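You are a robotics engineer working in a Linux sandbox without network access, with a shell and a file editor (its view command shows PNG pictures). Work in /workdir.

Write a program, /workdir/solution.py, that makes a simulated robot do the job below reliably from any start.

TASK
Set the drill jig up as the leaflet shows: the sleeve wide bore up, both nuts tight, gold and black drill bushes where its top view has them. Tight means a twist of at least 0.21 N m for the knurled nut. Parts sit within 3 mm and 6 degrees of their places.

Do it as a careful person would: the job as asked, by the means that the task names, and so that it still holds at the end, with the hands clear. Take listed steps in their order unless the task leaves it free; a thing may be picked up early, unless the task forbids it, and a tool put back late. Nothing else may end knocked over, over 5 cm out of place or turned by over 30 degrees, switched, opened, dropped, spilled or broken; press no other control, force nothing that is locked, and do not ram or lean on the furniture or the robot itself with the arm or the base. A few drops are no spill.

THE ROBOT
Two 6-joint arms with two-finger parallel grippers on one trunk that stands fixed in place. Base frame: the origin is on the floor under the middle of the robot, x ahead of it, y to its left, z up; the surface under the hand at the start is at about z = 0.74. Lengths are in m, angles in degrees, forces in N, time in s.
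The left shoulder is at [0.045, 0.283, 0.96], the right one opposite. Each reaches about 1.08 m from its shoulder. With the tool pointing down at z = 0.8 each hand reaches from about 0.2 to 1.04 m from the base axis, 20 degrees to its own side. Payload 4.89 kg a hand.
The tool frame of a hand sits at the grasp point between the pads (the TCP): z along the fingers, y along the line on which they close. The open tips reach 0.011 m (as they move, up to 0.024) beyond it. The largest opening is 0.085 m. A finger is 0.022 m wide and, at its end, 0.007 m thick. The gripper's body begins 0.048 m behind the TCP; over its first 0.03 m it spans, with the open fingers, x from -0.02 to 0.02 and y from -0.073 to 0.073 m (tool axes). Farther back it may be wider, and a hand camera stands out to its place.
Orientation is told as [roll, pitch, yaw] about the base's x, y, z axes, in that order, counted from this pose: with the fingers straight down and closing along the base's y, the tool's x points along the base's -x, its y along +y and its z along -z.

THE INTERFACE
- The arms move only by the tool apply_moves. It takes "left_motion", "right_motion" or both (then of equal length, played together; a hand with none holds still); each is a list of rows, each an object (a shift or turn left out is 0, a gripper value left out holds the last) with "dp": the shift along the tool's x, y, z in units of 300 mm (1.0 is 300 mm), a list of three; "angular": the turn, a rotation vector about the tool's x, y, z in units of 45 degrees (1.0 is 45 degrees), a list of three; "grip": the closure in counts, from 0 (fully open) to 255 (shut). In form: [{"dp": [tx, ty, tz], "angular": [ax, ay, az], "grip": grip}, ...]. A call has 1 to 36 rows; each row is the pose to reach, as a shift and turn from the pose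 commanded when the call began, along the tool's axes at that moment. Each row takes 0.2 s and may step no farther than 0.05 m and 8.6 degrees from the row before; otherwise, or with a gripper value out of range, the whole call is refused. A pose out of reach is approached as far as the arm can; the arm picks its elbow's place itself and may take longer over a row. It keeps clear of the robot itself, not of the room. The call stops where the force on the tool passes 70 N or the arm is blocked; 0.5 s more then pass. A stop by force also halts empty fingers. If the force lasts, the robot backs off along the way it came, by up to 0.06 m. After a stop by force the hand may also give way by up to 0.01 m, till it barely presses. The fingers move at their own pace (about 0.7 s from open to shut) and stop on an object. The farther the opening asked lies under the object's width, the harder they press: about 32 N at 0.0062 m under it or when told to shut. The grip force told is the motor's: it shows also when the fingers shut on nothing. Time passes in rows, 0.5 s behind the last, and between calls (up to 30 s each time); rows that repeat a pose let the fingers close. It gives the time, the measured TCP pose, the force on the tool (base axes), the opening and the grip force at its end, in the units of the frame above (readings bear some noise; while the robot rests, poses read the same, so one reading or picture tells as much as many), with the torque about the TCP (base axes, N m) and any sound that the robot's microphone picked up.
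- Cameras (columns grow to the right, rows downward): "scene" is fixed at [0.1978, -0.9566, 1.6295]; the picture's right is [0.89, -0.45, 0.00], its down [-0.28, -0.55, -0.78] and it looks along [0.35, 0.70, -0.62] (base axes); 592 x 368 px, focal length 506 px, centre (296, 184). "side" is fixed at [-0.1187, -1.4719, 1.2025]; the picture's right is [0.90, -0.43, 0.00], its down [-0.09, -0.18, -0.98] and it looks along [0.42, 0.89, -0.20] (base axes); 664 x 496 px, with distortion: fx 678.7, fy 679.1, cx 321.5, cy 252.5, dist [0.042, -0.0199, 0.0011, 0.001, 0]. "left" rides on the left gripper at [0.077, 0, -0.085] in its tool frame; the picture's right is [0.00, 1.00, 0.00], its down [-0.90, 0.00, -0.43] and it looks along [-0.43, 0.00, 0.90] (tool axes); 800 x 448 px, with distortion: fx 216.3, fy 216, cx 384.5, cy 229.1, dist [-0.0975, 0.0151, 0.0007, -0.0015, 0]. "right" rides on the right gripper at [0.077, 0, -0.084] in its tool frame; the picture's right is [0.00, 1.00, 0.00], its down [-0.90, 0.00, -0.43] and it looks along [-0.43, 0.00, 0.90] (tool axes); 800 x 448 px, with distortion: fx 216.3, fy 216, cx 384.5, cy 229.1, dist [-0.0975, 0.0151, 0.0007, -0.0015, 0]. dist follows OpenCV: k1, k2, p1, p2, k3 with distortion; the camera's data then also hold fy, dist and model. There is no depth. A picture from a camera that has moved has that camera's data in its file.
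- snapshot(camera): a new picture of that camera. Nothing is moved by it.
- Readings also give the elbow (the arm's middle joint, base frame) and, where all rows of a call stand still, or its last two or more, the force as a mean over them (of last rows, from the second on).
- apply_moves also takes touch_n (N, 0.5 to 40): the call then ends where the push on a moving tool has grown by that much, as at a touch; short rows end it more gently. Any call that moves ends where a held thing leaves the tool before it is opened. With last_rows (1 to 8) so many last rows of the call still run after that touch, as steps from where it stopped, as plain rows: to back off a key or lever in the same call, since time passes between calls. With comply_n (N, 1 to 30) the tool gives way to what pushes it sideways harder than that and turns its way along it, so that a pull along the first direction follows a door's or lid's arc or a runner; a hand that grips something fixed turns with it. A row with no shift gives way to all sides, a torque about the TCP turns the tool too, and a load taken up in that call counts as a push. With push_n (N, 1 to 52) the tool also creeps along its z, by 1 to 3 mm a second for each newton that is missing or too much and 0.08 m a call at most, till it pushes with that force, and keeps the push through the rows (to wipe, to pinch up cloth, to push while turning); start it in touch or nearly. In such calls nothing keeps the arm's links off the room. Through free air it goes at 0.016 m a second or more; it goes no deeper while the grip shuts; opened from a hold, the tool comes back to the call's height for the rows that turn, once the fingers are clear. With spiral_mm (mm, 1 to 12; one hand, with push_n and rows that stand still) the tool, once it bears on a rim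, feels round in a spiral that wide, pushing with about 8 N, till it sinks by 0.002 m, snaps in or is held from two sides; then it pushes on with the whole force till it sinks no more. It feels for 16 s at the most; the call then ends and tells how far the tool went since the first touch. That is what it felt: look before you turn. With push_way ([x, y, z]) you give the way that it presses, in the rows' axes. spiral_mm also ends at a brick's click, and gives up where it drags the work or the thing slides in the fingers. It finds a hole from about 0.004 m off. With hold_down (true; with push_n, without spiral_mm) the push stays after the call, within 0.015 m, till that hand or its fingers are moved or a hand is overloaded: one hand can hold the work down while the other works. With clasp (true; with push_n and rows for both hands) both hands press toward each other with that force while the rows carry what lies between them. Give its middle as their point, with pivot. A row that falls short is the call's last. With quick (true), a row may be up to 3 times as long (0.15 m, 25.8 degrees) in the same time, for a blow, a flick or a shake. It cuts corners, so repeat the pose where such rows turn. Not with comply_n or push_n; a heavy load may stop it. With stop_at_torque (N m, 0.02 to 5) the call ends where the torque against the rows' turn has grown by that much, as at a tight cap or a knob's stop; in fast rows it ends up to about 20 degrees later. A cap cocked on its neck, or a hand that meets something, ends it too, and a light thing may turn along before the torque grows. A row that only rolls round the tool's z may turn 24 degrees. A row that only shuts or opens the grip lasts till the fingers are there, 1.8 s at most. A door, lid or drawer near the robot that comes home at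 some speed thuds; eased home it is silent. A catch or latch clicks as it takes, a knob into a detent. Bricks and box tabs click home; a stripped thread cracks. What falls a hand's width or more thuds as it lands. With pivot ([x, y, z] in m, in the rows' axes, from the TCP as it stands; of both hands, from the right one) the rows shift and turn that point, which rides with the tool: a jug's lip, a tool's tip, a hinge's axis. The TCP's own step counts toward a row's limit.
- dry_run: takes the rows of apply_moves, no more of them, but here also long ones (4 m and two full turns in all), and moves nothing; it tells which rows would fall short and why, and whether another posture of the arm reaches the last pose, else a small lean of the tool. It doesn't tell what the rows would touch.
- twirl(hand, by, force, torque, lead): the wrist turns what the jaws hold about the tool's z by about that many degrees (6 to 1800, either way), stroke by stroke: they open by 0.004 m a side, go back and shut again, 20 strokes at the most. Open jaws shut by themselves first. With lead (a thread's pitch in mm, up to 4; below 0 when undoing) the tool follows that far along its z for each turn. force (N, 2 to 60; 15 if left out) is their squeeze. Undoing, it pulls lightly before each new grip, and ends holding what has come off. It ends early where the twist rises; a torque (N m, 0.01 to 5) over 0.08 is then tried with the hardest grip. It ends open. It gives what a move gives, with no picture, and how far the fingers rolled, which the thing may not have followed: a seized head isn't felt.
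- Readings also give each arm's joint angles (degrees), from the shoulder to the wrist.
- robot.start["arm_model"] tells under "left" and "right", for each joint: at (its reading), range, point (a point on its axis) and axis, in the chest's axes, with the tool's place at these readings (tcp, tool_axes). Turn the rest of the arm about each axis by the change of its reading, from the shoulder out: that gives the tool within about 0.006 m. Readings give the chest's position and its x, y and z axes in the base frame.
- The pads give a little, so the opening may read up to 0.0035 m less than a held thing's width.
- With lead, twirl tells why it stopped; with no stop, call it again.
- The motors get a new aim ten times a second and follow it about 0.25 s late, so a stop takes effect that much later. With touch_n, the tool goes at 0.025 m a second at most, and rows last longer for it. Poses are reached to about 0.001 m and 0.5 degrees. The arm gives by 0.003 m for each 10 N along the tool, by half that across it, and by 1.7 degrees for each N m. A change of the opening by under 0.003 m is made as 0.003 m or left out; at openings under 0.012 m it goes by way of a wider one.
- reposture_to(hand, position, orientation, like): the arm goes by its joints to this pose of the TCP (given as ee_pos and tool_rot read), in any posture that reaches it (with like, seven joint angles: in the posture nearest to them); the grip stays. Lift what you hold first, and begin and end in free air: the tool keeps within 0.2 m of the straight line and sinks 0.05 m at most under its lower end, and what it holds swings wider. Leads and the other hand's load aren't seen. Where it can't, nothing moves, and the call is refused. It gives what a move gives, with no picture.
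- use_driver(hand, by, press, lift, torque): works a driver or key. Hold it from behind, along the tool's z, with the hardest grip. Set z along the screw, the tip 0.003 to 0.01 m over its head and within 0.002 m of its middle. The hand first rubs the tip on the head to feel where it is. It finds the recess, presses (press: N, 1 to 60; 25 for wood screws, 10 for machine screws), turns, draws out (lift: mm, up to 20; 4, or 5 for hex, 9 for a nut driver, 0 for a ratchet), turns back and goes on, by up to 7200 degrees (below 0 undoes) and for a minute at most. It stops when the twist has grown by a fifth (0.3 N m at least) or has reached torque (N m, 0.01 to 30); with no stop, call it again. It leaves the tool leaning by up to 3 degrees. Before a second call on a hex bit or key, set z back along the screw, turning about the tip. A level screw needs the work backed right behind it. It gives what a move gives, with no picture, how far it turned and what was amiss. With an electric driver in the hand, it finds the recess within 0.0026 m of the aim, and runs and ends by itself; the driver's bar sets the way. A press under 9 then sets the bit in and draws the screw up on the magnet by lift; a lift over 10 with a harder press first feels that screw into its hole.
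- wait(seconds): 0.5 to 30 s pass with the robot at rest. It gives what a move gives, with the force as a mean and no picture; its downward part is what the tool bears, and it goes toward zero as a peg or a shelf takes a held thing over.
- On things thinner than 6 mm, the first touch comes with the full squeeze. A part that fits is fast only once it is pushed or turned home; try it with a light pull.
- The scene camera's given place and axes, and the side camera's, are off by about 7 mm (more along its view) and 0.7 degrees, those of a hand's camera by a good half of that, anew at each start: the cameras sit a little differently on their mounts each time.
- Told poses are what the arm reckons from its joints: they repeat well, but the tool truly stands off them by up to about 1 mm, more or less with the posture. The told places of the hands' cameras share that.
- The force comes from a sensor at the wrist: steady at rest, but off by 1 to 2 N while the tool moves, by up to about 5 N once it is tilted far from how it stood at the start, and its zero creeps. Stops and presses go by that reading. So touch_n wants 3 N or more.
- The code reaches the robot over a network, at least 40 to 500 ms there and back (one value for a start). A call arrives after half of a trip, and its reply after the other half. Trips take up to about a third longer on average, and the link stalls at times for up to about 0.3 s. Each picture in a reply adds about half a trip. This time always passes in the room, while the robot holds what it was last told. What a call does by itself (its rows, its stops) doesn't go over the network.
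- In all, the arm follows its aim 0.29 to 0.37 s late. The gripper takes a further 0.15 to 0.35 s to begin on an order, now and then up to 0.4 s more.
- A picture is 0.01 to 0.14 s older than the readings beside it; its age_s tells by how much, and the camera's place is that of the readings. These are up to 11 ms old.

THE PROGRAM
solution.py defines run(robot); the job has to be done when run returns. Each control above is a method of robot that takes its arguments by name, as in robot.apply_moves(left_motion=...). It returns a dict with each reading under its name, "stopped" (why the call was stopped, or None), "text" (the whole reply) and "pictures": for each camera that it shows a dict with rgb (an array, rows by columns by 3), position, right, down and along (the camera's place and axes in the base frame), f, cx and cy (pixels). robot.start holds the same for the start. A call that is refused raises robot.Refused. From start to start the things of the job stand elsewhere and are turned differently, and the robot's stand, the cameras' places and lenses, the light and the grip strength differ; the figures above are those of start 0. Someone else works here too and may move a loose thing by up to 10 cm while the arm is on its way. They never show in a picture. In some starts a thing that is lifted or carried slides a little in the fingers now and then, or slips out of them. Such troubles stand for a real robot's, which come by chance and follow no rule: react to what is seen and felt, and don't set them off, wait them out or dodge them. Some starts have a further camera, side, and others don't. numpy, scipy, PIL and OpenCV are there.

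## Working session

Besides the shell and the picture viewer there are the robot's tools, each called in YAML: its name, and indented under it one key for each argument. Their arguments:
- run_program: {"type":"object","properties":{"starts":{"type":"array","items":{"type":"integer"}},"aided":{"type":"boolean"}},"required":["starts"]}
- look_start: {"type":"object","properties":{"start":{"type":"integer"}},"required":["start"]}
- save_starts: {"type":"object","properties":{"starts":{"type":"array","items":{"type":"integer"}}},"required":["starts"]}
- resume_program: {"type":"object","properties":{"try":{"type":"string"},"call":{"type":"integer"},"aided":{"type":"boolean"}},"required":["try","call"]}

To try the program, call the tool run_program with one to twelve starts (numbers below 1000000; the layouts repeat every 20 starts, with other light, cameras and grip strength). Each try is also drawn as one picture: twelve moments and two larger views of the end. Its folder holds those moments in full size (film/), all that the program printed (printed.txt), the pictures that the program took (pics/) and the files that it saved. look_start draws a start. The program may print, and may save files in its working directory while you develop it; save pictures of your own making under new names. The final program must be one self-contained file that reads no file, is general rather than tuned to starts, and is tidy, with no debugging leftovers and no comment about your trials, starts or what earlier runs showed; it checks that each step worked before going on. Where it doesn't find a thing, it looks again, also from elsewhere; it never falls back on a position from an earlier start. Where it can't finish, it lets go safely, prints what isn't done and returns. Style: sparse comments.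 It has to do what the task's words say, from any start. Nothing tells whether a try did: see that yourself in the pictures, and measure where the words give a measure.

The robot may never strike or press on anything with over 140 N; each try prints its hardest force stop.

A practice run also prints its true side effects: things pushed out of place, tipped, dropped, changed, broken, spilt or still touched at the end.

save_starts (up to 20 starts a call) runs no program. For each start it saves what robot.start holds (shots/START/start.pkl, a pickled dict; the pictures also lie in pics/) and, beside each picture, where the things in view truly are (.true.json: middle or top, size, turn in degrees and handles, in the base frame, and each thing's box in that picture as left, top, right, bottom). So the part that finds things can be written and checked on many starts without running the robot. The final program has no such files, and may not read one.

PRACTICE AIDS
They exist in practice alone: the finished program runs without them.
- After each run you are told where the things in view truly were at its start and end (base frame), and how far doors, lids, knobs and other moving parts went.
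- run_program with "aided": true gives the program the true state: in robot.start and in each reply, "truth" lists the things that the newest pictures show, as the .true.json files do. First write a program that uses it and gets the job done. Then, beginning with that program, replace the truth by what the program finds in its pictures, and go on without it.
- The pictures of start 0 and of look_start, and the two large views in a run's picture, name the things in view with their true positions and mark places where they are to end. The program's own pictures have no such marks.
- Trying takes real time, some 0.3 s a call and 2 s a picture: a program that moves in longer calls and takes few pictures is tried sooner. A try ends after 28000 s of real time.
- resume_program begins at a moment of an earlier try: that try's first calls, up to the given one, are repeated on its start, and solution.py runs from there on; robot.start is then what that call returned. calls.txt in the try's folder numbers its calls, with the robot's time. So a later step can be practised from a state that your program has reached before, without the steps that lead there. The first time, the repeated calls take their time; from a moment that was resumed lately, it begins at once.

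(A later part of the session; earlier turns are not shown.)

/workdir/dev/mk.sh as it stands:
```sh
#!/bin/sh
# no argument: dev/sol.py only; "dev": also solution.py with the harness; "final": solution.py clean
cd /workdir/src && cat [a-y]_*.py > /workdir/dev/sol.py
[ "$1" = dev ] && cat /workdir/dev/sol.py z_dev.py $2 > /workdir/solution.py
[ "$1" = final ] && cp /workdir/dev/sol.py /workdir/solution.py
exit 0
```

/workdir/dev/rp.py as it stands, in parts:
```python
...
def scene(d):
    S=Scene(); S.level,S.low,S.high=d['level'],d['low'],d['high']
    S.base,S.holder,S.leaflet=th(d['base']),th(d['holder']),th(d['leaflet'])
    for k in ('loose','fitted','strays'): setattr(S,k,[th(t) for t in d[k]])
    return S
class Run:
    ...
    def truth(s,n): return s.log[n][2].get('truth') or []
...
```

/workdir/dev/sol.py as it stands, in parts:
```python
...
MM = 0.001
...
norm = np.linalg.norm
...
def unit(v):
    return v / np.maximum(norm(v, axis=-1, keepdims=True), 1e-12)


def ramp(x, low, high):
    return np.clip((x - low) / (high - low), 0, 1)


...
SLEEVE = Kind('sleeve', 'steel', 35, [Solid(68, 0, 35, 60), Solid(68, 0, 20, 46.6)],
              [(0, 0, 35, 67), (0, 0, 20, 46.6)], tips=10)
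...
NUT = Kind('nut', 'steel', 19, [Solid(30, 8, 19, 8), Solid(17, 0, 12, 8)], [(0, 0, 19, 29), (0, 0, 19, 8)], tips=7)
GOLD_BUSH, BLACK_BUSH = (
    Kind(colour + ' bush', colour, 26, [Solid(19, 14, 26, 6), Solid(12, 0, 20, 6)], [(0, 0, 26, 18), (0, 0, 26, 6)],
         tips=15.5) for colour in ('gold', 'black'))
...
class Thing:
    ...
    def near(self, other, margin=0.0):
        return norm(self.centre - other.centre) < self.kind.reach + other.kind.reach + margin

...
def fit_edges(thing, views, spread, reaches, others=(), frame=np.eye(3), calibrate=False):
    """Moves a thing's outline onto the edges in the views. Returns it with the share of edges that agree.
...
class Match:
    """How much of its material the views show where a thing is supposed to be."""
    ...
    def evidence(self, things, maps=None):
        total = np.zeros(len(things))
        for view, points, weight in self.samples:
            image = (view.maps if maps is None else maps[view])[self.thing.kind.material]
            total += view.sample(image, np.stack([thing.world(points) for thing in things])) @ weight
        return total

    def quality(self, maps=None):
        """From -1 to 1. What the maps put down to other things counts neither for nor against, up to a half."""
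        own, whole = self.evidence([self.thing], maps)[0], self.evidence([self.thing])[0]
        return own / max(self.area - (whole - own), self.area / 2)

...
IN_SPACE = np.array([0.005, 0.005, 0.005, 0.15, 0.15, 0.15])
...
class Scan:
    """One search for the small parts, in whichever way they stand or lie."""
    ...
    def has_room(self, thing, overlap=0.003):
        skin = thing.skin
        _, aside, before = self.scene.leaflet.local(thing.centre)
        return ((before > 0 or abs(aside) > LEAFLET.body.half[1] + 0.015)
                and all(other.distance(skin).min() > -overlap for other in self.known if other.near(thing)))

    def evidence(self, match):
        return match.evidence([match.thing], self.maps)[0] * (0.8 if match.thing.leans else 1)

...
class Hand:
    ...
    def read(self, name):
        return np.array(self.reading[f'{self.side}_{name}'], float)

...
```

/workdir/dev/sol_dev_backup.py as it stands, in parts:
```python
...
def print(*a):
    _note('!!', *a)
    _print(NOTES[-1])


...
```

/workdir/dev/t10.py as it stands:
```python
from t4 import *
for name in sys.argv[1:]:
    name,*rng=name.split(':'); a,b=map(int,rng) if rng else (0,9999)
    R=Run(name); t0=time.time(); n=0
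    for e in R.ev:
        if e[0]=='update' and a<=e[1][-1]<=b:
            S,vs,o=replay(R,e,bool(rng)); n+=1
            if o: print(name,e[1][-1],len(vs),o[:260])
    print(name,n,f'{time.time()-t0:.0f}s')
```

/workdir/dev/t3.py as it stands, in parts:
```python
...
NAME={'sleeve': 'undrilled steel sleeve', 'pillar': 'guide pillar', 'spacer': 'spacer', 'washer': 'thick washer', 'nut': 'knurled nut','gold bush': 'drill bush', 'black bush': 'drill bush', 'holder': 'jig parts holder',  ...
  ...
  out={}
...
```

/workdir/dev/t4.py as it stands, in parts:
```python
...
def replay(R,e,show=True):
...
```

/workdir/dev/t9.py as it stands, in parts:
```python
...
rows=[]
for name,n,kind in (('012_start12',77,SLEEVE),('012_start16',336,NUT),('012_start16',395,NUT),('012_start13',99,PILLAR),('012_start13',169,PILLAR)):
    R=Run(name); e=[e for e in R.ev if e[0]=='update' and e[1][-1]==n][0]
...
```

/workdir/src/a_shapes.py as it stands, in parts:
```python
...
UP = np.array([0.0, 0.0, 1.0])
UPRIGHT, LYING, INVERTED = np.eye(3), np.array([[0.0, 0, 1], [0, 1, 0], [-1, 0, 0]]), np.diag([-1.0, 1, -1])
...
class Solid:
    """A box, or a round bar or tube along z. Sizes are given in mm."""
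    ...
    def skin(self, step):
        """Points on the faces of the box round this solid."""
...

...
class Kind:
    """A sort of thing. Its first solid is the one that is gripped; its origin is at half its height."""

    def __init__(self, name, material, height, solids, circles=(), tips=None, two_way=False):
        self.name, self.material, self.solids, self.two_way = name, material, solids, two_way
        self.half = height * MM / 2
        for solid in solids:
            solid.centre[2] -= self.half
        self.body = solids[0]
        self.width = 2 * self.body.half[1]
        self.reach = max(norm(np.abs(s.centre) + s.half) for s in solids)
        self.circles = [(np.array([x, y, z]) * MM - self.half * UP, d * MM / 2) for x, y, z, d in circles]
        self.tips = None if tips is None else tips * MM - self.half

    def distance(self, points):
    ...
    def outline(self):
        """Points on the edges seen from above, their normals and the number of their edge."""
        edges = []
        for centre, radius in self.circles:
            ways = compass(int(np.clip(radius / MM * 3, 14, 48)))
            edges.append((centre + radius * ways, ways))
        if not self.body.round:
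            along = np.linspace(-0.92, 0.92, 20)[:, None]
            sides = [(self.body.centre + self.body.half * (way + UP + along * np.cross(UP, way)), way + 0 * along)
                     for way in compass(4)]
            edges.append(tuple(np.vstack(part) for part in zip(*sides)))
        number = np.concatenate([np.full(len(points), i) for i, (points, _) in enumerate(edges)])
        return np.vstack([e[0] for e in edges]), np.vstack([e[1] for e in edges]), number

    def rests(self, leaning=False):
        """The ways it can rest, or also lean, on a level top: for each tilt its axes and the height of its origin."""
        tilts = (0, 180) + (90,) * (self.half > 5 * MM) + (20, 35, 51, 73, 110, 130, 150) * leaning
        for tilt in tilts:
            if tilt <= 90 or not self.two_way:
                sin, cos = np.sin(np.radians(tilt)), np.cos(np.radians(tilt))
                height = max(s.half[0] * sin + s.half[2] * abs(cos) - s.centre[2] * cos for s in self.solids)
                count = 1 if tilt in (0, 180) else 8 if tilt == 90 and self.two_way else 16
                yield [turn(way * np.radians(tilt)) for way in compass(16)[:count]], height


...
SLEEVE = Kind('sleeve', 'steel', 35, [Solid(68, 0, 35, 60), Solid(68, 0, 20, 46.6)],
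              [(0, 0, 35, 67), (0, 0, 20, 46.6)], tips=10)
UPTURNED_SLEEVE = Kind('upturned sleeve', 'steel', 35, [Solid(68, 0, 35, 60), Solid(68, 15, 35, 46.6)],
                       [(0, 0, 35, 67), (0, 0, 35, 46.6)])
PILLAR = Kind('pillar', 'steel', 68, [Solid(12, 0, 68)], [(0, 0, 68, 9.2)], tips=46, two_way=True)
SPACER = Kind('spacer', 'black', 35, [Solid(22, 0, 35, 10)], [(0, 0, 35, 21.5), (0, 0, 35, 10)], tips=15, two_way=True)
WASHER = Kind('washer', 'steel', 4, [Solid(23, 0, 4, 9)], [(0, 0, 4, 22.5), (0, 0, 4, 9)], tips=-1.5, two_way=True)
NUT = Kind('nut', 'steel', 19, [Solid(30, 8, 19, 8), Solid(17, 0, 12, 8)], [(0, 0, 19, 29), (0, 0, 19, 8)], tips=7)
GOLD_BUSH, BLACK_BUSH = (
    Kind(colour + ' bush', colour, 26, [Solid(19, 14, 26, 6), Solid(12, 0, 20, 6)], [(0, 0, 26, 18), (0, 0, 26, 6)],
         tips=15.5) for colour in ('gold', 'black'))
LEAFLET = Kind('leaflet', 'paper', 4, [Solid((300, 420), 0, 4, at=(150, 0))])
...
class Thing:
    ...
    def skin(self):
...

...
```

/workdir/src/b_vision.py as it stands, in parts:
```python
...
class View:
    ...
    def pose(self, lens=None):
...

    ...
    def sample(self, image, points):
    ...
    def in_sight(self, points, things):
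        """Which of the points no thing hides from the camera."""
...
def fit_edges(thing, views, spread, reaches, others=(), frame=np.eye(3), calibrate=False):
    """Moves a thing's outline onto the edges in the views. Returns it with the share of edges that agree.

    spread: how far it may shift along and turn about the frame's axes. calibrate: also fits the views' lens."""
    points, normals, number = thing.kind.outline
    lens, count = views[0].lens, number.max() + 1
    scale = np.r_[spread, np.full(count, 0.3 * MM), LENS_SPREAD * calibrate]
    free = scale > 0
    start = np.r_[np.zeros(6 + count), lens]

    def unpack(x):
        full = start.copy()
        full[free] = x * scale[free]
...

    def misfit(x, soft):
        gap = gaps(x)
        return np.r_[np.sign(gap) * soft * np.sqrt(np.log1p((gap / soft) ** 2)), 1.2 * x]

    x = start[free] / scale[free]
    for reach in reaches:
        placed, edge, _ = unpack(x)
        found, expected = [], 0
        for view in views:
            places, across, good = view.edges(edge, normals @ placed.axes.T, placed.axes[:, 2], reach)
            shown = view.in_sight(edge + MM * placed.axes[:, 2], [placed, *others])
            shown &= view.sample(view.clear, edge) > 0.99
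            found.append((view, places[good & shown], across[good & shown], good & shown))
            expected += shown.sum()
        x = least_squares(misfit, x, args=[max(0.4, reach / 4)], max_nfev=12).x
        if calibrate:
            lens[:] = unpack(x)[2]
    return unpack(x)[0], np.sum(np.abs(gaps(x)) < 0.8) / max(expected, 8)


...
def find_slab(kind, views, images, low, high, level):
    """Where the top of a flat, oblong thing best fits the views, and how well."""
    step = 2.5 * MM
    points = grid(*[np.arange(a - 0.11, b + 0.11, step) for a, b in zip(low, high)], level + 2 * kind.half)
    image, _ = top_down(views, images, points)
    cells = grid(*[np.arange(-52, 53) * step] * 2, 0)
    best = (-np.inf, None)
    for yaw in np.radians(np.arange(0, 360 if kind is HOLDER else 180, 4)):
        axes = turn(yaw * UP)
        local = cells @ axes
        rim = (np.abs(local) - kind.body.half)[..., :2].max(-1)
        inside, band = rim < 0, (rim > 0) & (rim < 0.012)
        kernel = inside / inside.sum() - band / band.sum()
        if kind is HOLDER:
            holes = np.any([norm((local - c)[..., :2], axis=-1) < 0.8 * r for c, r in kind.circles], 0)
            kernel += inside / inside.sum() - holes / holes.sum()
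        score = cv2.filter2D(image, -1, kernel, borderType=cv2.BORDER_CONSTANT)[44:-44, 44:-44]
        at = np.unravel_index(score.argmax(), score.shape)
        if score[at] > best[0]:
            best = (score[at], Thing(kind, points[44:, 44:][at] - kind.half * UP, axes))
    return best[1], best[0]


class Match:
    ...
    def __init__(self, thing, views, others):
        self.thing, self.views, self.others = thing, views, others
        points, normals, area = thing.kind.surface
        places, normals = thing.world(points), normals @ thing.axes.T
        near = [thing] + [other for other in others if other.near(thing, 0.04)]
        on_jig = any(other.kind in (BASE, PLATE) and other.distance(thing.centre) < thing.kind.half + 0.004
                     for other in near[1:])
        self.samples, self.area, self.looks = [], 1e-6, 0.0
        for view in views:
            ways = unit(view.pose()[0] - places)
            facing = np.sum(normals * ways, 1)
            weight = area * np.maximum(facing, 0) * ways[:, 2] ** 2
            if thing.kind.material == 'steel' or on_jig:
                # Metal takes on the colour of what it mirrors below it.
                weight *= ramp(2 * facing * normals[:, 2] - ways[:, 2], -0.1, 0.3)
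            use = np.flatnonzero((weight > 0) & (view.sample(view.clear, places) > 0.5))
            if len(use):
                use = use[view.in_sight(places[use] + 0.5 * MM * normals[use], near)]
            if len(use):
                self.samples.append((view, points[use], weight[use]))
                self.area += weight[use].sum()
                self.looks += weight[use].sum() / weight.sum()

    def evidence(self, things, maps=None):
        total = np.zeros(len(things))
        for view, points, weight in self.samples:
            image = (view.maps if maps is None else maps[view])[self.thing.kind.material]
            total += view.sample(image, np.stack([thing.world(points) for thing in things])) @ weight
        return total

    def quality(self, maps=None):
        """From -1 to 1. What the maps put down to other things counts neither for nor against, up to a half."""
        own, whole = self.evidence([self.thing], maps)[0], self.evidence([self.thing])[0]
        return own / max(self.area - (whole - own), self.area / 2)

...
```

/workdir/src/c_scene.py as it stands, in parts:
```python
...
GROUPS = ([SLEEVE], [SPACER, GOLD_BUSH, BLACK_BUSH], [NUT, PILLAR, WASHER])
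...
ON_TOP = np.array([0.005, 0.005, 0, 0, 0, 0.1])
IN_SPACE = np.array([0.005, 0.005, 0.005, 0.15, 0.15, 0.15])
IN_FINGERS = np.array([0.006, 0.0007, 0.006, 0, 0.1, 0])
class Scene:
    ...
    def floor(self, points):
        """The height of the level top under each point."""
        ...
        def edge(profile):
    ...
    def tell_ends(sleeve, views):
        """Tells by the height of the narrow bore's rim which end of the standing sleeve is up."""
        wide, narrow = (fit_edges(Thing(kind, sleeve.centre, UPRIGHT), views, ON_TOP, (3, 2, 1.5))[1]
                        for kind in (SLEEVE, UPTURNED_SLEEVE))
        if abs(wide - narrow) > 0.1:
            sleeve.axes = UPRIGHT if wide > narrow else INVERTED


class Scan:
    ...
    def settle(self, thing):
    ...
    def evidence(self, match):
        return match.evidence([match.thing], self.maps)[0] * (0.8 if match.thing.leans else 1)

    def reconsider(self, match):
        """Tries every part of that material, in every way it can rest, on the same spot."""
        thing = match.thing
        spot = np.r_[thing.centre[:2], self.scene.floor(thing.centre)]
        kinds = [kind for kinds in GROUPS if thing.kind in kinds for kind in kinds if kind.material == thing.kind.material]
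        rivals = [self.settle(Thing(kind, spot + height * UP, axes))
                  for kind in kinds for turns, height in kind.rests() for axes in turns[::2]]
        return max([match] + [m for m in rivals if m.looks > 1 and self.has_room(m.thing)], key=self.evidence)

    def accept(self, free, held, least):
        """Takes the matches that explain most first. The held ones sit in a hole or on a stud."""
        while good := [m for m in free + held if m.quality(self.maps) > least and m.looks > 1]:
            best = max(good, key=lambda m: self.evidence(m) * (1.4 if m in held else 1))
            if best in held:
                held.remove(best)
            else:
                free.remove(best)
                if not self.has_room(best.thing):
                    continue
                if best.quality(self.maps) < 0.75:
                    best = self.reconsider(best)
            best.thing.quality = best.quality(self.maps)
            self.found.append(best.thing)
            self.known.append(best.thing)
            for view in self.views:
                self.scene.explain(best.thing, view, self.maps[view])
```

```bash
cd /workdir/dev && cat > t11.py <<'E'
from t4 import *
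import sol
cases=[('012_start12',77,SLEEVE),('012_start16',336,NUT),('012_start16',391,NUT),('012_start16',395,NUT),('012_start16',415,NUT),('012_start11',563,BLACK_BUSH),('012_start18',428,BLACK_BUSH)]
old=Scan.accept
def acc(s,free,held,least):
    if least==.45 and any(m.thing.kind is kind for m in free):
        c=sorted([m for m in free if norm(m.thing.centre-t['centre'])<.05],key=lambda m:-m.evidence([m.thing],s.maps)[0])[:7]
        for m in c: print('   ',m.thing.kind.name,f'{m.thing.tilt:.0f}',np.round(m.thing.axes[:2,2],2),np.round((m.thing.centre-t['centre'])*1e3,1),f'ev{m.evidence([m.thing],s.maps)[0]:.0f} q{m.quality(s.maps):.2f} looks{m.looks:.1f}',s.has_room(m.thing))
    return old(s,free,held,least)
Scan.accept=acc
for name,n,kind in cases:
    R=Run(name); e=[e for e in R.ev if e[0]=='update' and e[1][-1]==n][0]
    t=[t for k in e[1] for t in R.truth(k) if t['name']==NAME[kind.name] and 5<t['tilt']%90<85][0]
    print(name,n,t['centre'],t['tilt'])
    replay(R,e)
E
python3 t11.py
```

```text
012_start12 77 [0.707, -0.01, 0.772] 31
    sleeve 20 [ 0.34 -0.  ] [ 4.2 -0.2 -4. ] ev760 q0.50 looks1.4 False
    sleeve 110 [0.78 0.53] [35.4 22.5  5.9] ev718 q0.55 looks1.4 True
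    sleeve 51 [ 0.78 -0.05] [2.7 4.1 5.4] ev702 q0.37 looks1.6 True
    sleeve 150 [-0.5   0.01] [-3.2 -0.5  0.1] ev689 q0.63 looks2.0 True
    sleeve 35 [0.57 0.01] [-3.5 -0.9  1.8] ev664 q0.68 looks1.5 True
    sleeve 73 [0.66 0.69] [7.  4.1 5.6] ev652 q0.34 looks0.9 True
    sleeve 73 [-0.84 -0.46] [38.4 25.7  5.6] ev513 q0.30 looks1.6 True
012_start16 336 [0.548, -0.063, 0.752] 32
    nut 20 [0.   0.34] [-2.   0.7 -0.3] ev487 q0.64 looks2.0 True
    nut 150 [ 0.16 -0.47] [-0.8  3.2  3.6] ev428 q0.85 looks1.8 True
    nut 35 [0.03 0.57] [-2.  -1.4  0.5] ev400 q0.86 looks1.7 True
    nut 0 [0. 0.] [-1.6  3.6 -2.7] ev389 q0.45 looks2.0 True
    nut 180 [ 0. -0.] [ 0.2  3.2 -2.7] ev339 q0.44 looks1.7 True
    nut 90 [ 0.27 -0.96] [-0.8  3.1  2.8] ev264 q0.60 looks1.6 True
    nut 73 [ 0.44 -0.85] [-1.6  0.7  2.6] ev224 q0.60 looks1.6 True
012_start16 391 [0.674, 0.072, 0.753] 51
    nut 35 [-0.04  0.57] [-2.9  1.9 -0.5] ev263 q0.48 looks2.0 True
    nut 20 [0.32 0.13] [-5.3  4.4 -1.3] ev227 q0.41 looks2.0 True
    nut 180 [ 0. -0.] [ 1.6  3.6 -3.7] ev216 q0.34 looks1.7 True
    nut 0 [0. 0.] [-2.4  5.4 -3.7] ev212 q0.28 looks2.0 True
    nut 51 [-0.29  0.72] [-0.  -0.9 -0.6] ev182 q0.55 looks1.7 True
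    nut 90 [-0.93  0.38] [2.  3.4 1.8] ev174 q0.44 looks1.4 True
    nut 130 [ 0.24 -0.73] [-2.3  4.9  4.4] ev173 q0.55 looks1.6 True
012_start16 395 [0.674, 0.072, 0.753] 51
    nut 90 [0.98 0.17] [-0.6 -0.6  1.8] ev175 q0.44 looks1.4 True
    nut 51 [-0.35  0.69] [ 0.5  0.1 -0.6] ev172 q0.62 looks1.6 True
    washer 0 [0. 0.] [  1.1   4.  -11.2] ev160 q0.33 looks2.0 True
    nut 110 [0.93 0.09] [-2.5 -2.1  4.2] ev146 q0.43 looks1.5 True
    nut 73 [ 0.51 -0.81] [ 2.1 -5.   1.6] ev101 q0.30 looks1.4 True
    nut 35 [0.17 0.55] [-3.9 -1.7 -0.5] ev87 q0.21 looks2.0 True
    nut 130 [ 0.52 -0.56] [-0.1  2.8  4.4] ev82 q0.25 looks1.5 True
012_start16 415 [0.674, 0.072, 0.753] 51
    nut 90 [-0.38 -0.93] [4.5 1.  1.8] ev-65 q-0.14 looks1.5 True
    nut 51 [-0.06  0.77] [ 2.6  5.5 -0.6] ev-97 q-0.40 looks1.7 True
012_start11 563 [0.849, -0.065, 0.755] 124
    black bush 90 [-0.89 -0.46] [ 1.2  1.7 -5.5] ev415 q0.83 looks1.5 True
    black bush 90 [-1.   -0.05] [ 1.6 -0.1 -5.5] ev394 q0.83 looks1.4 True
    black bush 73 [-0.78 -0.55] [ 0.8  2.5 -5.5] ev388 q0.75 looks1.5 True
    black bush 110 [-0.89 -0.29] [ 0.3  0.2 -1.6] ev368 q0.90 looks1.4 True
    black bush 180 [ 0. -0.] [-2.2  0.3 -2. ] ev353 q0.81 looks1.6 True
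    black bush 51 [-0.4  -0.67] [-3.4  1.5 -2.2] ev330 q0.62 looks1.7 True
    black bush 0 [0. 0.] [-5.1 -1.7 -2. ] ev309 q0.66 looks1.7 True
012_start18 428 [0.76, 0.0, 0.749] 74
    black bush 73 [-0.96  0.02] [ 0.  -0.8  0.2] ev634 q0.88 looks1.4 True
    black bush 90 [-1.    0.02] [ 0.4 -0.8  0.2] ev606 q0.84 looks1.4 True
    black bush 51 [-0.78  0.  ] [-0.2 -1.2  3.5] ev505 q0.71 looks1.5 True
    black bush 130 [0.75 0.15] [-3.9 -0.8  6.3] ev431 q0.62 looks1.5 True
    black bush 180 [ 0. -0.] [-4.   0.9  3.7] ev412 q0.82 looks1.6 True
    black bush 110 [ 0.4  -0.85] [-6.1  3.8  4.1] ev400 q0.55 looks1.5 True
    black bush 150 [-0.38  0.33] [ 0.1 -2.7  6.7] ev398 q0.67 looks1.6 True
```

```bash
cd /workdir && python3 - <<'E'
def rep(a,b):
    global s
    assert s.count(a)==1,(s.count(a),a)
    s=s.replace(a,b)
p='src/b_vision.py'; s=open(p).read()
a=s.index("        self.samples, self.area, self.looks = [], 1e-6, 0.0"); b=s.index("    def evidence(self, things, maps=None):")
s=s[:a]+'''        self.samples, self.mirrors, self.area, self.looks = [], [], 1e-6, 0.0
        for view in views:
            ways = unit(view.pose()[0] - places)
            facing = np.sum(normals * ways, 1)
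            whole = weight = area * np.maximum(facing, 0) * ways[:, 2] ** 2
            if thing.kind.material == 'steel' or on_jig:
                # Metal takes on the colour of what it mirrors below it.
                weight = whole * ramp(2 * facing * normals[:, 2] - ways[:, 2], -0.1, 0.3)
            seen = (whole > 0) & (view.sample(view.clear, places) > 0.5)
            if seen.any():
                seen[seen] = view.in_sight(places[seen] + 0.5 * MM * normals[seen], near)
            if (use := seen & (weight > 0)).any():
                self.samples.append((view, points[use], weight[use]))
                self.area += weight[use].sum()
                self.looks += weight[use].sum() / weight.sum()
            if (use := seen & (weight < whole)).any():
                self.mirrors.append((view, places[use], (whole - weight)[use]))

'''+s[b:]
rep('''    def quality(self, maps=None):
''','''    def explained(self, maps):
        """The evidence, with that of the mirroring faces, which may or may not show the material."""
        return self.evidence([self.thing], maps)[0] + sum(
            np.maximum(view.sample(maps[view][self.thing.kind.material], places), -0.2) @ weight
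            for view, places, weight in self.mirrors)

    def quality(self, maps=None):
''')
open(p,'w').write(s)
p='src/c_scene.py'; s=open(p).read()
rep("match.evidence([match.thing], self.maps)[0] * (0.8 if match.thing.leans else 1)","match.explained(self.maps) * (0.92 if match.thing.leans else 1)")
open(p,'w').write(s)
E
dev/mk.sh; cd dev; sed -i 's/m.evidence(\[m.thing\],s.maps)\[0\]/m.explained(s.maps)/g; s/\[:7\]/[:5]/' t11.py; python3 t11.py
```

```text
012_start12 77 [0.707, -0.01, 0.772] 31
    sleeve 20 [ 0.34 -0.  ] [ 4.2 -0.2 -4. ] ev2069 q0.50 looks1.4 False
    sleeve 35 [0.57 0.01] [-3.5 -0.9  1.8] ev1890 q0.68 looks1.5 True
    sleeve 51 [ 0.78 -0.05] [2.7 4.1 5.4] ev1590 q0.37 looks1.6 True
    sleeve 150 [-0.5   0.01] [-3.2 -0.5  0.1] ev1379 q0.63 looks2.0 True
    sleeve 130 [-0.55  0.54] [ 9.9 -4.3  5.2] ev1370 q0.31 looks1.5 True
012_start16 336 [0.548, -0.063, 0.752] 32
    nut 150 [ 0.16 -0.47] [-0.8  3.2  3.6] ev534 q0.85 looks1.8 True
    nut 130 [0.76 0.06] [-3.6  3.3  5.4] ev495 q0.66 looks1.7 True
    nut 51 [-0.78 -0.02] [3.8 3.6 0.4] ev457 q0.58 looks1.7 True
    nut 20 [0.   0.34] [-2.   0.7 -0.3] ev453 q0.64 looks2.0 True
    nut 35 [0.03 0.57] [-2.  -1.4  0.5] ev445 q0.86 looks1.7 True
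012_start16 391 [0.674, 0.072, 0.753] 51
    nut 130 [ 0.24 -0.73] [-2.3  4.9  4.4] ev280 q0.55 looks1.6 True
    nut 90 [-0.93  0.38] [2.  3.4 1.8] ev279 q0.44 looks1.4 True
    nut 150 [-0.45 -0.23] [-1.   3.9  2.6] ev276 q0.53 looks1.7 True
    nut 73 [-0.91  0.31] [-1.4  1.1  1.6] ev276 q0.57 looks1.3 True
    nut 110 [-0.41 -0.85] [-1.8  8.3  4.2] ev265 q0.28 looks1.5 True
012_start16 395 [0.674, 0.072, 0.753] 51
    nut 51 [-0.35  0.69] [ 0.5  0.1 -0.6] ev264 q0.62 looks1.6 True
    nut 90 [0.98 0.17] [-0.6 -0.6  1.8] ev191 q0.44 looks1.4 True
    nut 110 [0.93 0.09] [-2.5 -2.1  4.2] ev177 q0.43 looks1.5 True
    nut 35 [0.17 0.55] [-3.9 -1.7 -0.5] ev174 q0.21 looks2.0 True
    washer 0 [0. 0.] [  1.1   4.  -11.2] ev172 q0.33 looks2.0 True
012_start16 415 [0.674, 0.072, 0.753] 51
    nut 90 [-0.38 -0.93] [4.5 1.  1.8] ev-126 q-0.14 looks1.5 True
    nut 51 [-0.06  0.77] [ 2.6  5.5 -0.6] ev-166 q-0.40 looks1.7 True
012_start11 563 [0.849, -0.065, 0.755] 124
    black bush 90 [-0.89 -0.46] [ 1.2  1.7 -5.5] ev415 q0.83 looks1.5 True
    black bush 90 [-1.   -0.05] [ 1.6 -0.1 -5.5] ev394 q0.83 looks1.4 True
    black bush 73 [-0.78 -0.55] [ 0.8  2.5 -5.5] ev388 q0.75 looks1.5 True
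    black bush 110 [-0.89 -0.29] [ 0.3  0.2 -1.6] ev368 q0.90 looks1.4 True
    black bush 180 [ 0. -0.] [-2.2  0.3 -2. ] ev353 q0.81 looks1.6 True
012_start18 428 [0.76, 0.0, 0.749] 74
    black bush 73 [-0.96  0.02] [ 0.  -0.8  0.2] ev634 q0.88 looks1.4 True
    black bush 90 [-1.    0.02] [ 0.4 -0.8  0.2] ev606 q0.84 looks1.4 True
    black bush 51 [-0.78  0.  ] [-0.2 -1.2  3.5] ev505 q0.71 looks1.5 True
    black bush 130 [0.75 0.15] [-3.9 -0.8  6.3] ev431 q0.62 looks1.5 True
    black bush 180 [ 0. -0.] [-4.   0.9  3.7] ev412 q0.82 looks1.6 True
```

```bash
cd /workdir/dev && python3 - <<'E'
s=open('t11.py').read()
s=s.replace("""s.has_room(m.thing))
""","""s.has_room(m.thing),ef(s,m))
""").replace("old=Scan.accept","""old=Scan.accept
def ef(s,m):
    f,share=fit_edges(m.thing,s.views,IN_SPACE*[1,1,1,2,2,2],(6,4,3,2,1.5),[k for k in s.known if k.near(m.thing,.04)])
    M=Match(f,s.views,s.known)
    return f'-> {f.tilt:.0f} {np.round((f.centre-t["centre"])*1e3,1)} share{share:.2f} q{M.quality(s.maps):.2f} ev{M.explained(s.maps):.0f}'
""").replace('[:5]','[:6]').replace(",np.round(m.thing.axes[:2,2],2)","").replace(" looks{m.looks:.1f}","")
open('t11.py','w').write(s)
E
python3 t11.py
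```

```text
012_start12 77 [0.707, -0.01, 0.772] 31
    sleeve 20 [ 4.2 -0.2 -4. ] ev2069 q0.50 False -> 33 [-0.1  0.4 -1.7] share0.68 q0.73 ev2140
    sleeve 35 [-3.5 -0.9  1.8] ev1890 q0.68 True -> 33 [-0.2  0.3 -1.6] share0.69 q0.73 ev2126
    sleeve 51 [2.7 4.1 5.4] ev1590 q0.37 True -> 45 [ 2.6 -0.3  3.3] share0.46 q0.42 ev1834
    sleeve 150 [-3.2 -0.5  0.1] ev1379 q0.63 True -> 156 [-0.3 -1.4  4.7] share0.71 q0.26 ev1585
    sleeve 130 [ 9.9 -4.3  5.2] ev1370 q0.31 True -> 120 [ 9.8 -5.2 10.7] share0.38 q0.16 ev902
    sleeve 110 [35.4 22.5  5.9] ev1072 q0.55 True -> 119 [33.6 23.1  6.2] share0.24 q0.48 ev981
012_start16 336 [0.548, -0.063, 0.752] 32
    nut 150 [-0.8  3.2  3.6] ev534 q0.85 True -> 156 [0.5 4.8 2. ] share0.61 q0.54 ev455
    nut 130 [-3.6  3.3  5.4] ev495 q0.66 True -> 137 [-3.1  0.6  4. ] share0.90 q0.49 ev428
    nut 51 [3.8 3.6 0.4] ev457 q0.58 True -> 29 [-0.4 -0.7 -0.3] share0.85 q0.86 ev495
    nut 20 [-2.   0.7 -0.3] ev453 q0.64 True -> 30 [-0.6 -0.7 -0.3] share0.84 q0.88 ev502
    nut 35 [-2.  -1.4  0.5] ev445 q0.86 True -> 30 [-0.6 -0.8 -0.3] share0.86 q0.88 ev502
    nut 110 [-5.8  2.1  5.2] ev438 q0.56 True -> 128 [-3.9  3.   4.1] share0.76 q0.49 ev463
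012_start16 391 [0.674, 0.072, 0.753] 51
    nut 130 [-2.3  4.9  4.4] ev280 q0.55 True -> 137 [-1.7  8.5  1.7] share0.63 q0.18 ev199
    nut 90 [2.  3.4 1.8] ev279 q0.44 True -> 73 [ 2.9  1.3 -5.2] share0.47 q0.61 ev315
    nut 150 [-1.   3.9  2.6] ev276 q0.53 True -> 153 [1.6 7.2 1.8] share0.68 q0.22 ev219
    nut 73 [-1.4  1.1  1.6] ev276 q0.57 True -> 71 [ 3.   1.2 -5.6] share0.49 q0.65 ev322
    nut 110 [-1.8  8.3  4.2] ev265 q0.28 True -> 105 [-1.9 10.4  6.8] share0.42 q0.20 ev202
    nut 51 [-0.  -0.9 -0.6] ev265 q0.55 True -> 53 [-0.4  0.7  1. ] share0.79 q0.59 ev273
012_start16 395 [0.674, 0.072, 0.753] 51
    nut 51 [ 0.5  0.1 -0.6] ev264 q0.62 True -> 66 [ 4.   0.  -2.9] share0.66 q0.39 ev257
    nut 90 [-0.6 -0.6  1.8] ev191 q0.44 True -> 100 [-3.7  3.9  2.8] share0.59 q0.11 ev129
    nut 110 [-2.5 -2.1  4.2] ev177 q0.43 True -> 101 [-3.9  2.8  2.2] share0.53 q0.22 ev148
    nut 35 [-3.9 -1.7 -0.5] ev174 q0.21 True -> 36 [-7.1 -3.2 -4.2] share0.33 q0.09 ev112
    washer 0 [  1.1   4.  -11.2] ev172 q0.33 True -> 30 [ -0.9   3.2 -17. ] share0.53 q0.38 ev160
    nut 130 [-0.1  2.8  4.4] ev170 q0.25 True -> 141 [-0.7  5.1  0.4] share0.65 q0.29 ev231
012_start16 415 [0.674, 0.072, 0.753] 51
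    nut 90 [4.5 1.  1.8] ev-126 q-0.14 True -> 88 [4.7 5.8 1.8] share0.54 q-0.20 ev-143
    nut 51 [ 2.6  5.5 -0.6] ev-166 q-0.40 True -> 47 [ 0.8  6.  -9.9] share0.39 q-0.72 ev-319
012_start11 563 [0.849, -0.065, 0.755] 124
    black bush 90 [ 1.2  1.7 -5.5] ev415 q0.83 True -> 108 [-0.8  0.7 -4. ] share0.68 q0.88 ev394
    black bush 90 [ 1.6 -0.1 -5.5] ev394 q0.83 True -> 107 [-0.2  0.9 -5.9] share0.67 q0.87 ev387
    black bush 73 [ 0.8  2.5 -5.5] ev388 q0.75 True -> 66 [ 0.7  0.1 -1. ] share0.55 q0.69 ev318
    black bush 110 [ 0.3  0.2 -1.6] ev368 q0.90 True -> 108 [-1.6  0.8 -1.3] share0.66 q0.82 ev358
    black bush 180 [-2.2  0.3 -2. ] ev353 q0.81 True -> 176 [-2.7  0.9  0.7] share0.65 q0.78 ev349
    black bush 51 [-3.4  1.5 -2.2] ev330 q0.62 True -> 61 [-0.8  1.2 -1.4] share0.46 q0.67 ev330
012_start18 428 [0.76, 0.0, 0.749] 74
    black bush 73 [ 0.  -0.8  0.2] ev634 q0.88 True -> 76 [ 0.9 -1.   2.4] share0.65 q0.80 ev571
    black bush 90 [ 0.4 -0.8  0.2] ev606 q0.84 True -> 98 [ 0.4  0.3 -9.2] share0.73 q0.80 ev573
    black bush 51 [-0.2 -1.2  3.5] ev505 q0.71 True -> 76 [ 1.  -1.1  2.6] share0.63 q0.79 ev566
    black bush 130 [-3.9 -0.8  6.3] ev431 q0.62 True -> 138 [-1.5 -2.3  3.6] share0.60 q0.62 ev410
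    black bush 180 [-4.   0.9  3.7] ev412 q0.82 True -> 174 [-5.   0.7  7.9] share0.67 q0.72 ev382
    black bush 110 [-6.1  3.8  4.1] ev400 q0.55 True -> 111 [-6.5  4.2 -1.3] share0.62 q0.69 ev495
```

```bash
cd /workdir && python3 - <<'E'
def rep(a,b):
    global s
    assert s.count(a)==1,(s.count(a),a)
    s=s.replace(a,b)
p='src/a_shapes.py'; s=open(p).read()
rep('''    """A sort of thing. Its first solid is the one that is gripped; its origin is at half its height."""

    def __init__(self, name, material, height, solids, circles=(), tips=None, two_way=False):
''','''    """A sort of thing. Its first solid is the one that is gripped; its origin is at half its height.

    circles, under: the round edges that face up and down, as x, y, z and diameter. tips: where the fingers end."""

    def __init__(self, name, material, height, solids, circles=(), under=(), tips=None, two_way=False):
''')
rep('''        self.circles = [(np.array([x, y, z]) * MM - self.half * UP, d * MM / 2) for x, y, z, d in circles]
''','''        self.circles = [(np.array([x, y, z]) * MM - self.half * UP, d * MM / 2, face)
                        for face, edges in ((1, circles), (-1, under)) for x, y, z, d in edges]
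''')
a=s.index('        """Points on the edges seen from above'); b=s.index("    def rests(")
s=s[:a]+'''        """Points on the edges, their normals, whether they face up or down, and the number of their edge."""
        edges = []
        for centre, radius, face in self.circles:
            ways = compass(int(np.clip(radius / MM * 3, 14, 48)))
            edges += [(centre + radius * way, way, face, len(edges)) for way in ways]
        if not self.body.round:
            edges += [(self.body.centre + self.body.half * (way + UP + along * np.cross(UP, way)), way, 1, len(edges))
                      for way in compass(4) for along in np.linspace(-0.92, 0.92, 20)]
        points, normals, faces, numbers = map(np.array, zip(*edges))
        return points, normals, faces, np.unique(numbers, return_inverse=True)[1]

'''+s[b:]
rep('''              [(0, 0, 35, 67), (0, 0, 20, 46.6)], tips=10)
UPTURNED_SLEEVE = Kind('upturned sleeve', 'steel', 35, [Solid(68, 0, 35, 60), Solid(68, 15, 35, 46.6)],
                       [(0, 0, 35, 67), (0, 0, 35, 46.6)])
''','''              [(0, 0, 35, 67), (0, 0, 20, 46.6)], [(0, 0, 0, 67), (0, 0, 0, 46.6)], tips=10)
''')
rep('''[(0, 0, 19, 29), (0, 0, 19, 8)], tips=7)''','''[(0, 0, 19, 29), (0, 0, 19, 8)],
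           [(0, 0, 8, 29), (0, 0, 0, 8)], tips=7)''')
rep('''         tips=15.5) for colour''','''         [(0, 0, 14, 18), (0, 0, 0, 6)], tips=15.5) for colour''')
open(p,'w').write(s)

p='src/b_vision.py'; s=open(p).read()
rep("points, normals, number = thing.kind.outline","points, normals, faces, number = thing.kind.outline")
rep('''        found, expected = [], 0
''','''        found, expected, outward = [], 0, np.outer(faces, placed.axes[:, 2])
''')
rep('''            shown = view.in_sight(edge + MM * placed.axes[:, 2], [placed, *others])
            shown &= view.sample(view.clear, edge) > 0.99
''','''            shown = view.in_sight(edge + MM * outward, [placed, *others]) & (view.sample(view.clear, edge) > 0.99)
            shown &= np.sum(unit(view.pose()[0] - edge) * outward, 1) > 0.1
''')
rep("for c, r in kind.circles]","for c, r, _ in kind.circles]")
open(p,'w').write(s)

p='src/c_scene.py'; s=open(p).read()
rep('''        wide, narrow = (fit_edges(Thing(kind, sleeve.centre, UPRIGHT), views, ON_TOP, (3, 2, 1.5))[1]
                        for kind in (SLEEVE, UPTURNED_SLEEVE))
''','''        wide, narrow = (fit_edges(Thing(SLEEVE, sleeve.centre, axes), views, ON_TOP, (3, 2, 1.5))[1]
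                        for axes in (UPRIGHT, INVERTED))
''')
rep("IN_SPACE = np.array([0.005, 0.005, 0.005, 0.15, 0.15, 0.15])","IN_SPACE = np.array([0.005, 0.005, 0.005, 0.2, 0.2, 0.2])")
a=s.index("    def reconsider(self"); b=s.index("    def accept(self")
s=s[:a]+'''    def reconsider(self, match, rivals=()):
        """Tries every part of that material, in every way it can rest, on the same spot."""
        thing = match.thing
        spot = np.r_[thing.centre[:2], self.scene.floor(thing.centre)]
        group = next(kinds for kinds in GROUPS if thing.kind in kinds)
        rivals = [rival for rival in rivals if norm(rival.thing.centre - thing.centre) < thing.kind.reach]
        rivals += [self.settle(Thing(kind, spot + height * UP, axes)) for kind in group
                   if kind.material == thing.kind.material for turns, height in kind.rests() for axes in turns[::2]]
        rivals = sorted([match] + [rival for rival in rivals if rival.looks > 1], key=self.evidence, reverse=True)
        if thing.kind not in self.sought:
            return next(rival for rival in rivals if rival is match or self.has_room(rival.thing))
        verdicts = [(0, match)]
        for rival, free in product(rivals[:6], (0, 1)):
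            if rival.thing.leans or not free:
                others = [other for other in self.known if other.near(rival.thing, 0.04)]
                fit, share = fit_edges(rival.thing, self.views, IN_SPACE if free else ON_TOP / 8, (6, 4, 2, 1.5), others)
                fit = Match(fit, self.views, self.known) if free else rival
                if self.has_room(fit.thing) and fit.thing.skin[:, 2].min() > self.scene.level - 0.003:
                    verdicts.append((max(self.evidence(fit), 0) * fit.quality(self.maps) * max(share, 0.4), fit))
        return max(verdicts, key=lambda verdict: verdict[0])[1]

'''+s[b:]
rep('''                if best.quality(self.maps) < 0.75:
                    best = self.reconsider(best)
''','''                if best.quality(self.maps) < 0.75 or best.thing.leans:
                    best = self.reconsider(best, free)
''')
open(p,'w').write(s)
E
dev/mk.sh; cd dev; python3 t10.py 012_start12:77:168 012_start16:336:336 012_start16:391:447 012_start13:99:99 012_start13:169:169 012_start11:563:563 012_start18:428:447 | cut -c1-140
```

```text
012_start12 77 2  | sleeve 1.7mm t33/31 q0.73
012_start12 96 8  | sleeve 0.5mm t31/31 q0.75 | pillar 1.1mm t0/0 q0.92 | pillar 0.5mm t0/0 q0.63 | spacer 0.6mm t0/0 q0.88 | spacer 0.5mm t
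012_start12 114 8  | sleeve 0.7mm t32/31 q0.80 | pillar 1.4mm t0/0 q0.78 | pillar 0.4mm t0/0 q0.74 | spacer 0.6mm t0/0 q0.87 | spacer 0.5mm 
012_start12 132 8  | sleeve 0.8mm t33/31 q0.81 | pillar 1.9mm t0/0 q0.66 | pillar 1.3mm t0/0 q0.65 | spacer 0.5mm t0/0 q0.85 | spacer 0.5mm 
012_start12 150 8  | sleeve 0.6mm t32/31 q0.80 | pillar 1.3mm t0/0 q0.90 | pillar 0.4mm t0/0 q0.71 | spacer 0.6mm t0/0 q0.89 | spacer 0.5mm 
012_start12 168 8  | sleeve 0.7mm t31/31 q0.79 | pillar 1.1mm t0/0 q0.80 | pillar 0.6mm t0/0 q0.75 | spacer 0.8mm t0/0 q0.86 | spacer 0.7mm 
012_start12 6 53s
012_start16 336 2  | nut 1.0mm t30/32 q0.88 | gold bush 0.6mm t0/0 q0.92
012_start16 1 3s
012_start16 391 2  | nut 3.7mm t90/51 q0.49 | black bush LOST | gold bush 1.4mm t0/0 q0.96
012_start16 395 2  | nut 0.7mm t51/51 q0.62 | black bush 1.3mm t90/74 q0.82 | gold bush 0.9mm t0/0 q0.73
012_start16 405 2  | nut 2.9mm t90/51 q0.36 | black bush 1.3mm t90/74 q0.82 | gold bush 1.0mm t0/0 q0.44
012_start16 415 2  | nut LOST | black bush 1.4mm t90/74 q0.92 | gold bush 1.0mm t0/0 q0.86
012_start16 421 2  | nut 1.0mm t0/0 q1.00 | nut LOST
012_start16 443 2  | nut LOST | nut LOST | gold bush 1.3mm t0/0 q0.98
012_start16 447 2  | nut 0.8mm t180/180 q0.99 | nut LOST | gold bush 0.8mm t0/0 q0.97
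012_start16 7 8s
012_start13 99 2  | pillar LOST | pillar 1.7mm t0/0 q0.80 | gold bush 0.7mm t0/0 q0.84 | gold bush LOST
012_start13 1 0s
012_start13 169 2  | gold bush 0.4mm t0/0 q0.91 | black bush 0.6mm t0/0 q0.71
012_start13 1 1s
012_start11 563 2  | black bush 5.9mm t90/124 q0.83
012_start11 1 0s
012_start18 428 2  | black bush 1.2mm t0/0 q0.91 | gold bush 0.8mm t0/0 q0.98 | black bush 0.9mm t90/74 q0.84
012_start18 447 2  | black bush 1.1mm t90/74 q0.87
012_start18 2 2s
```

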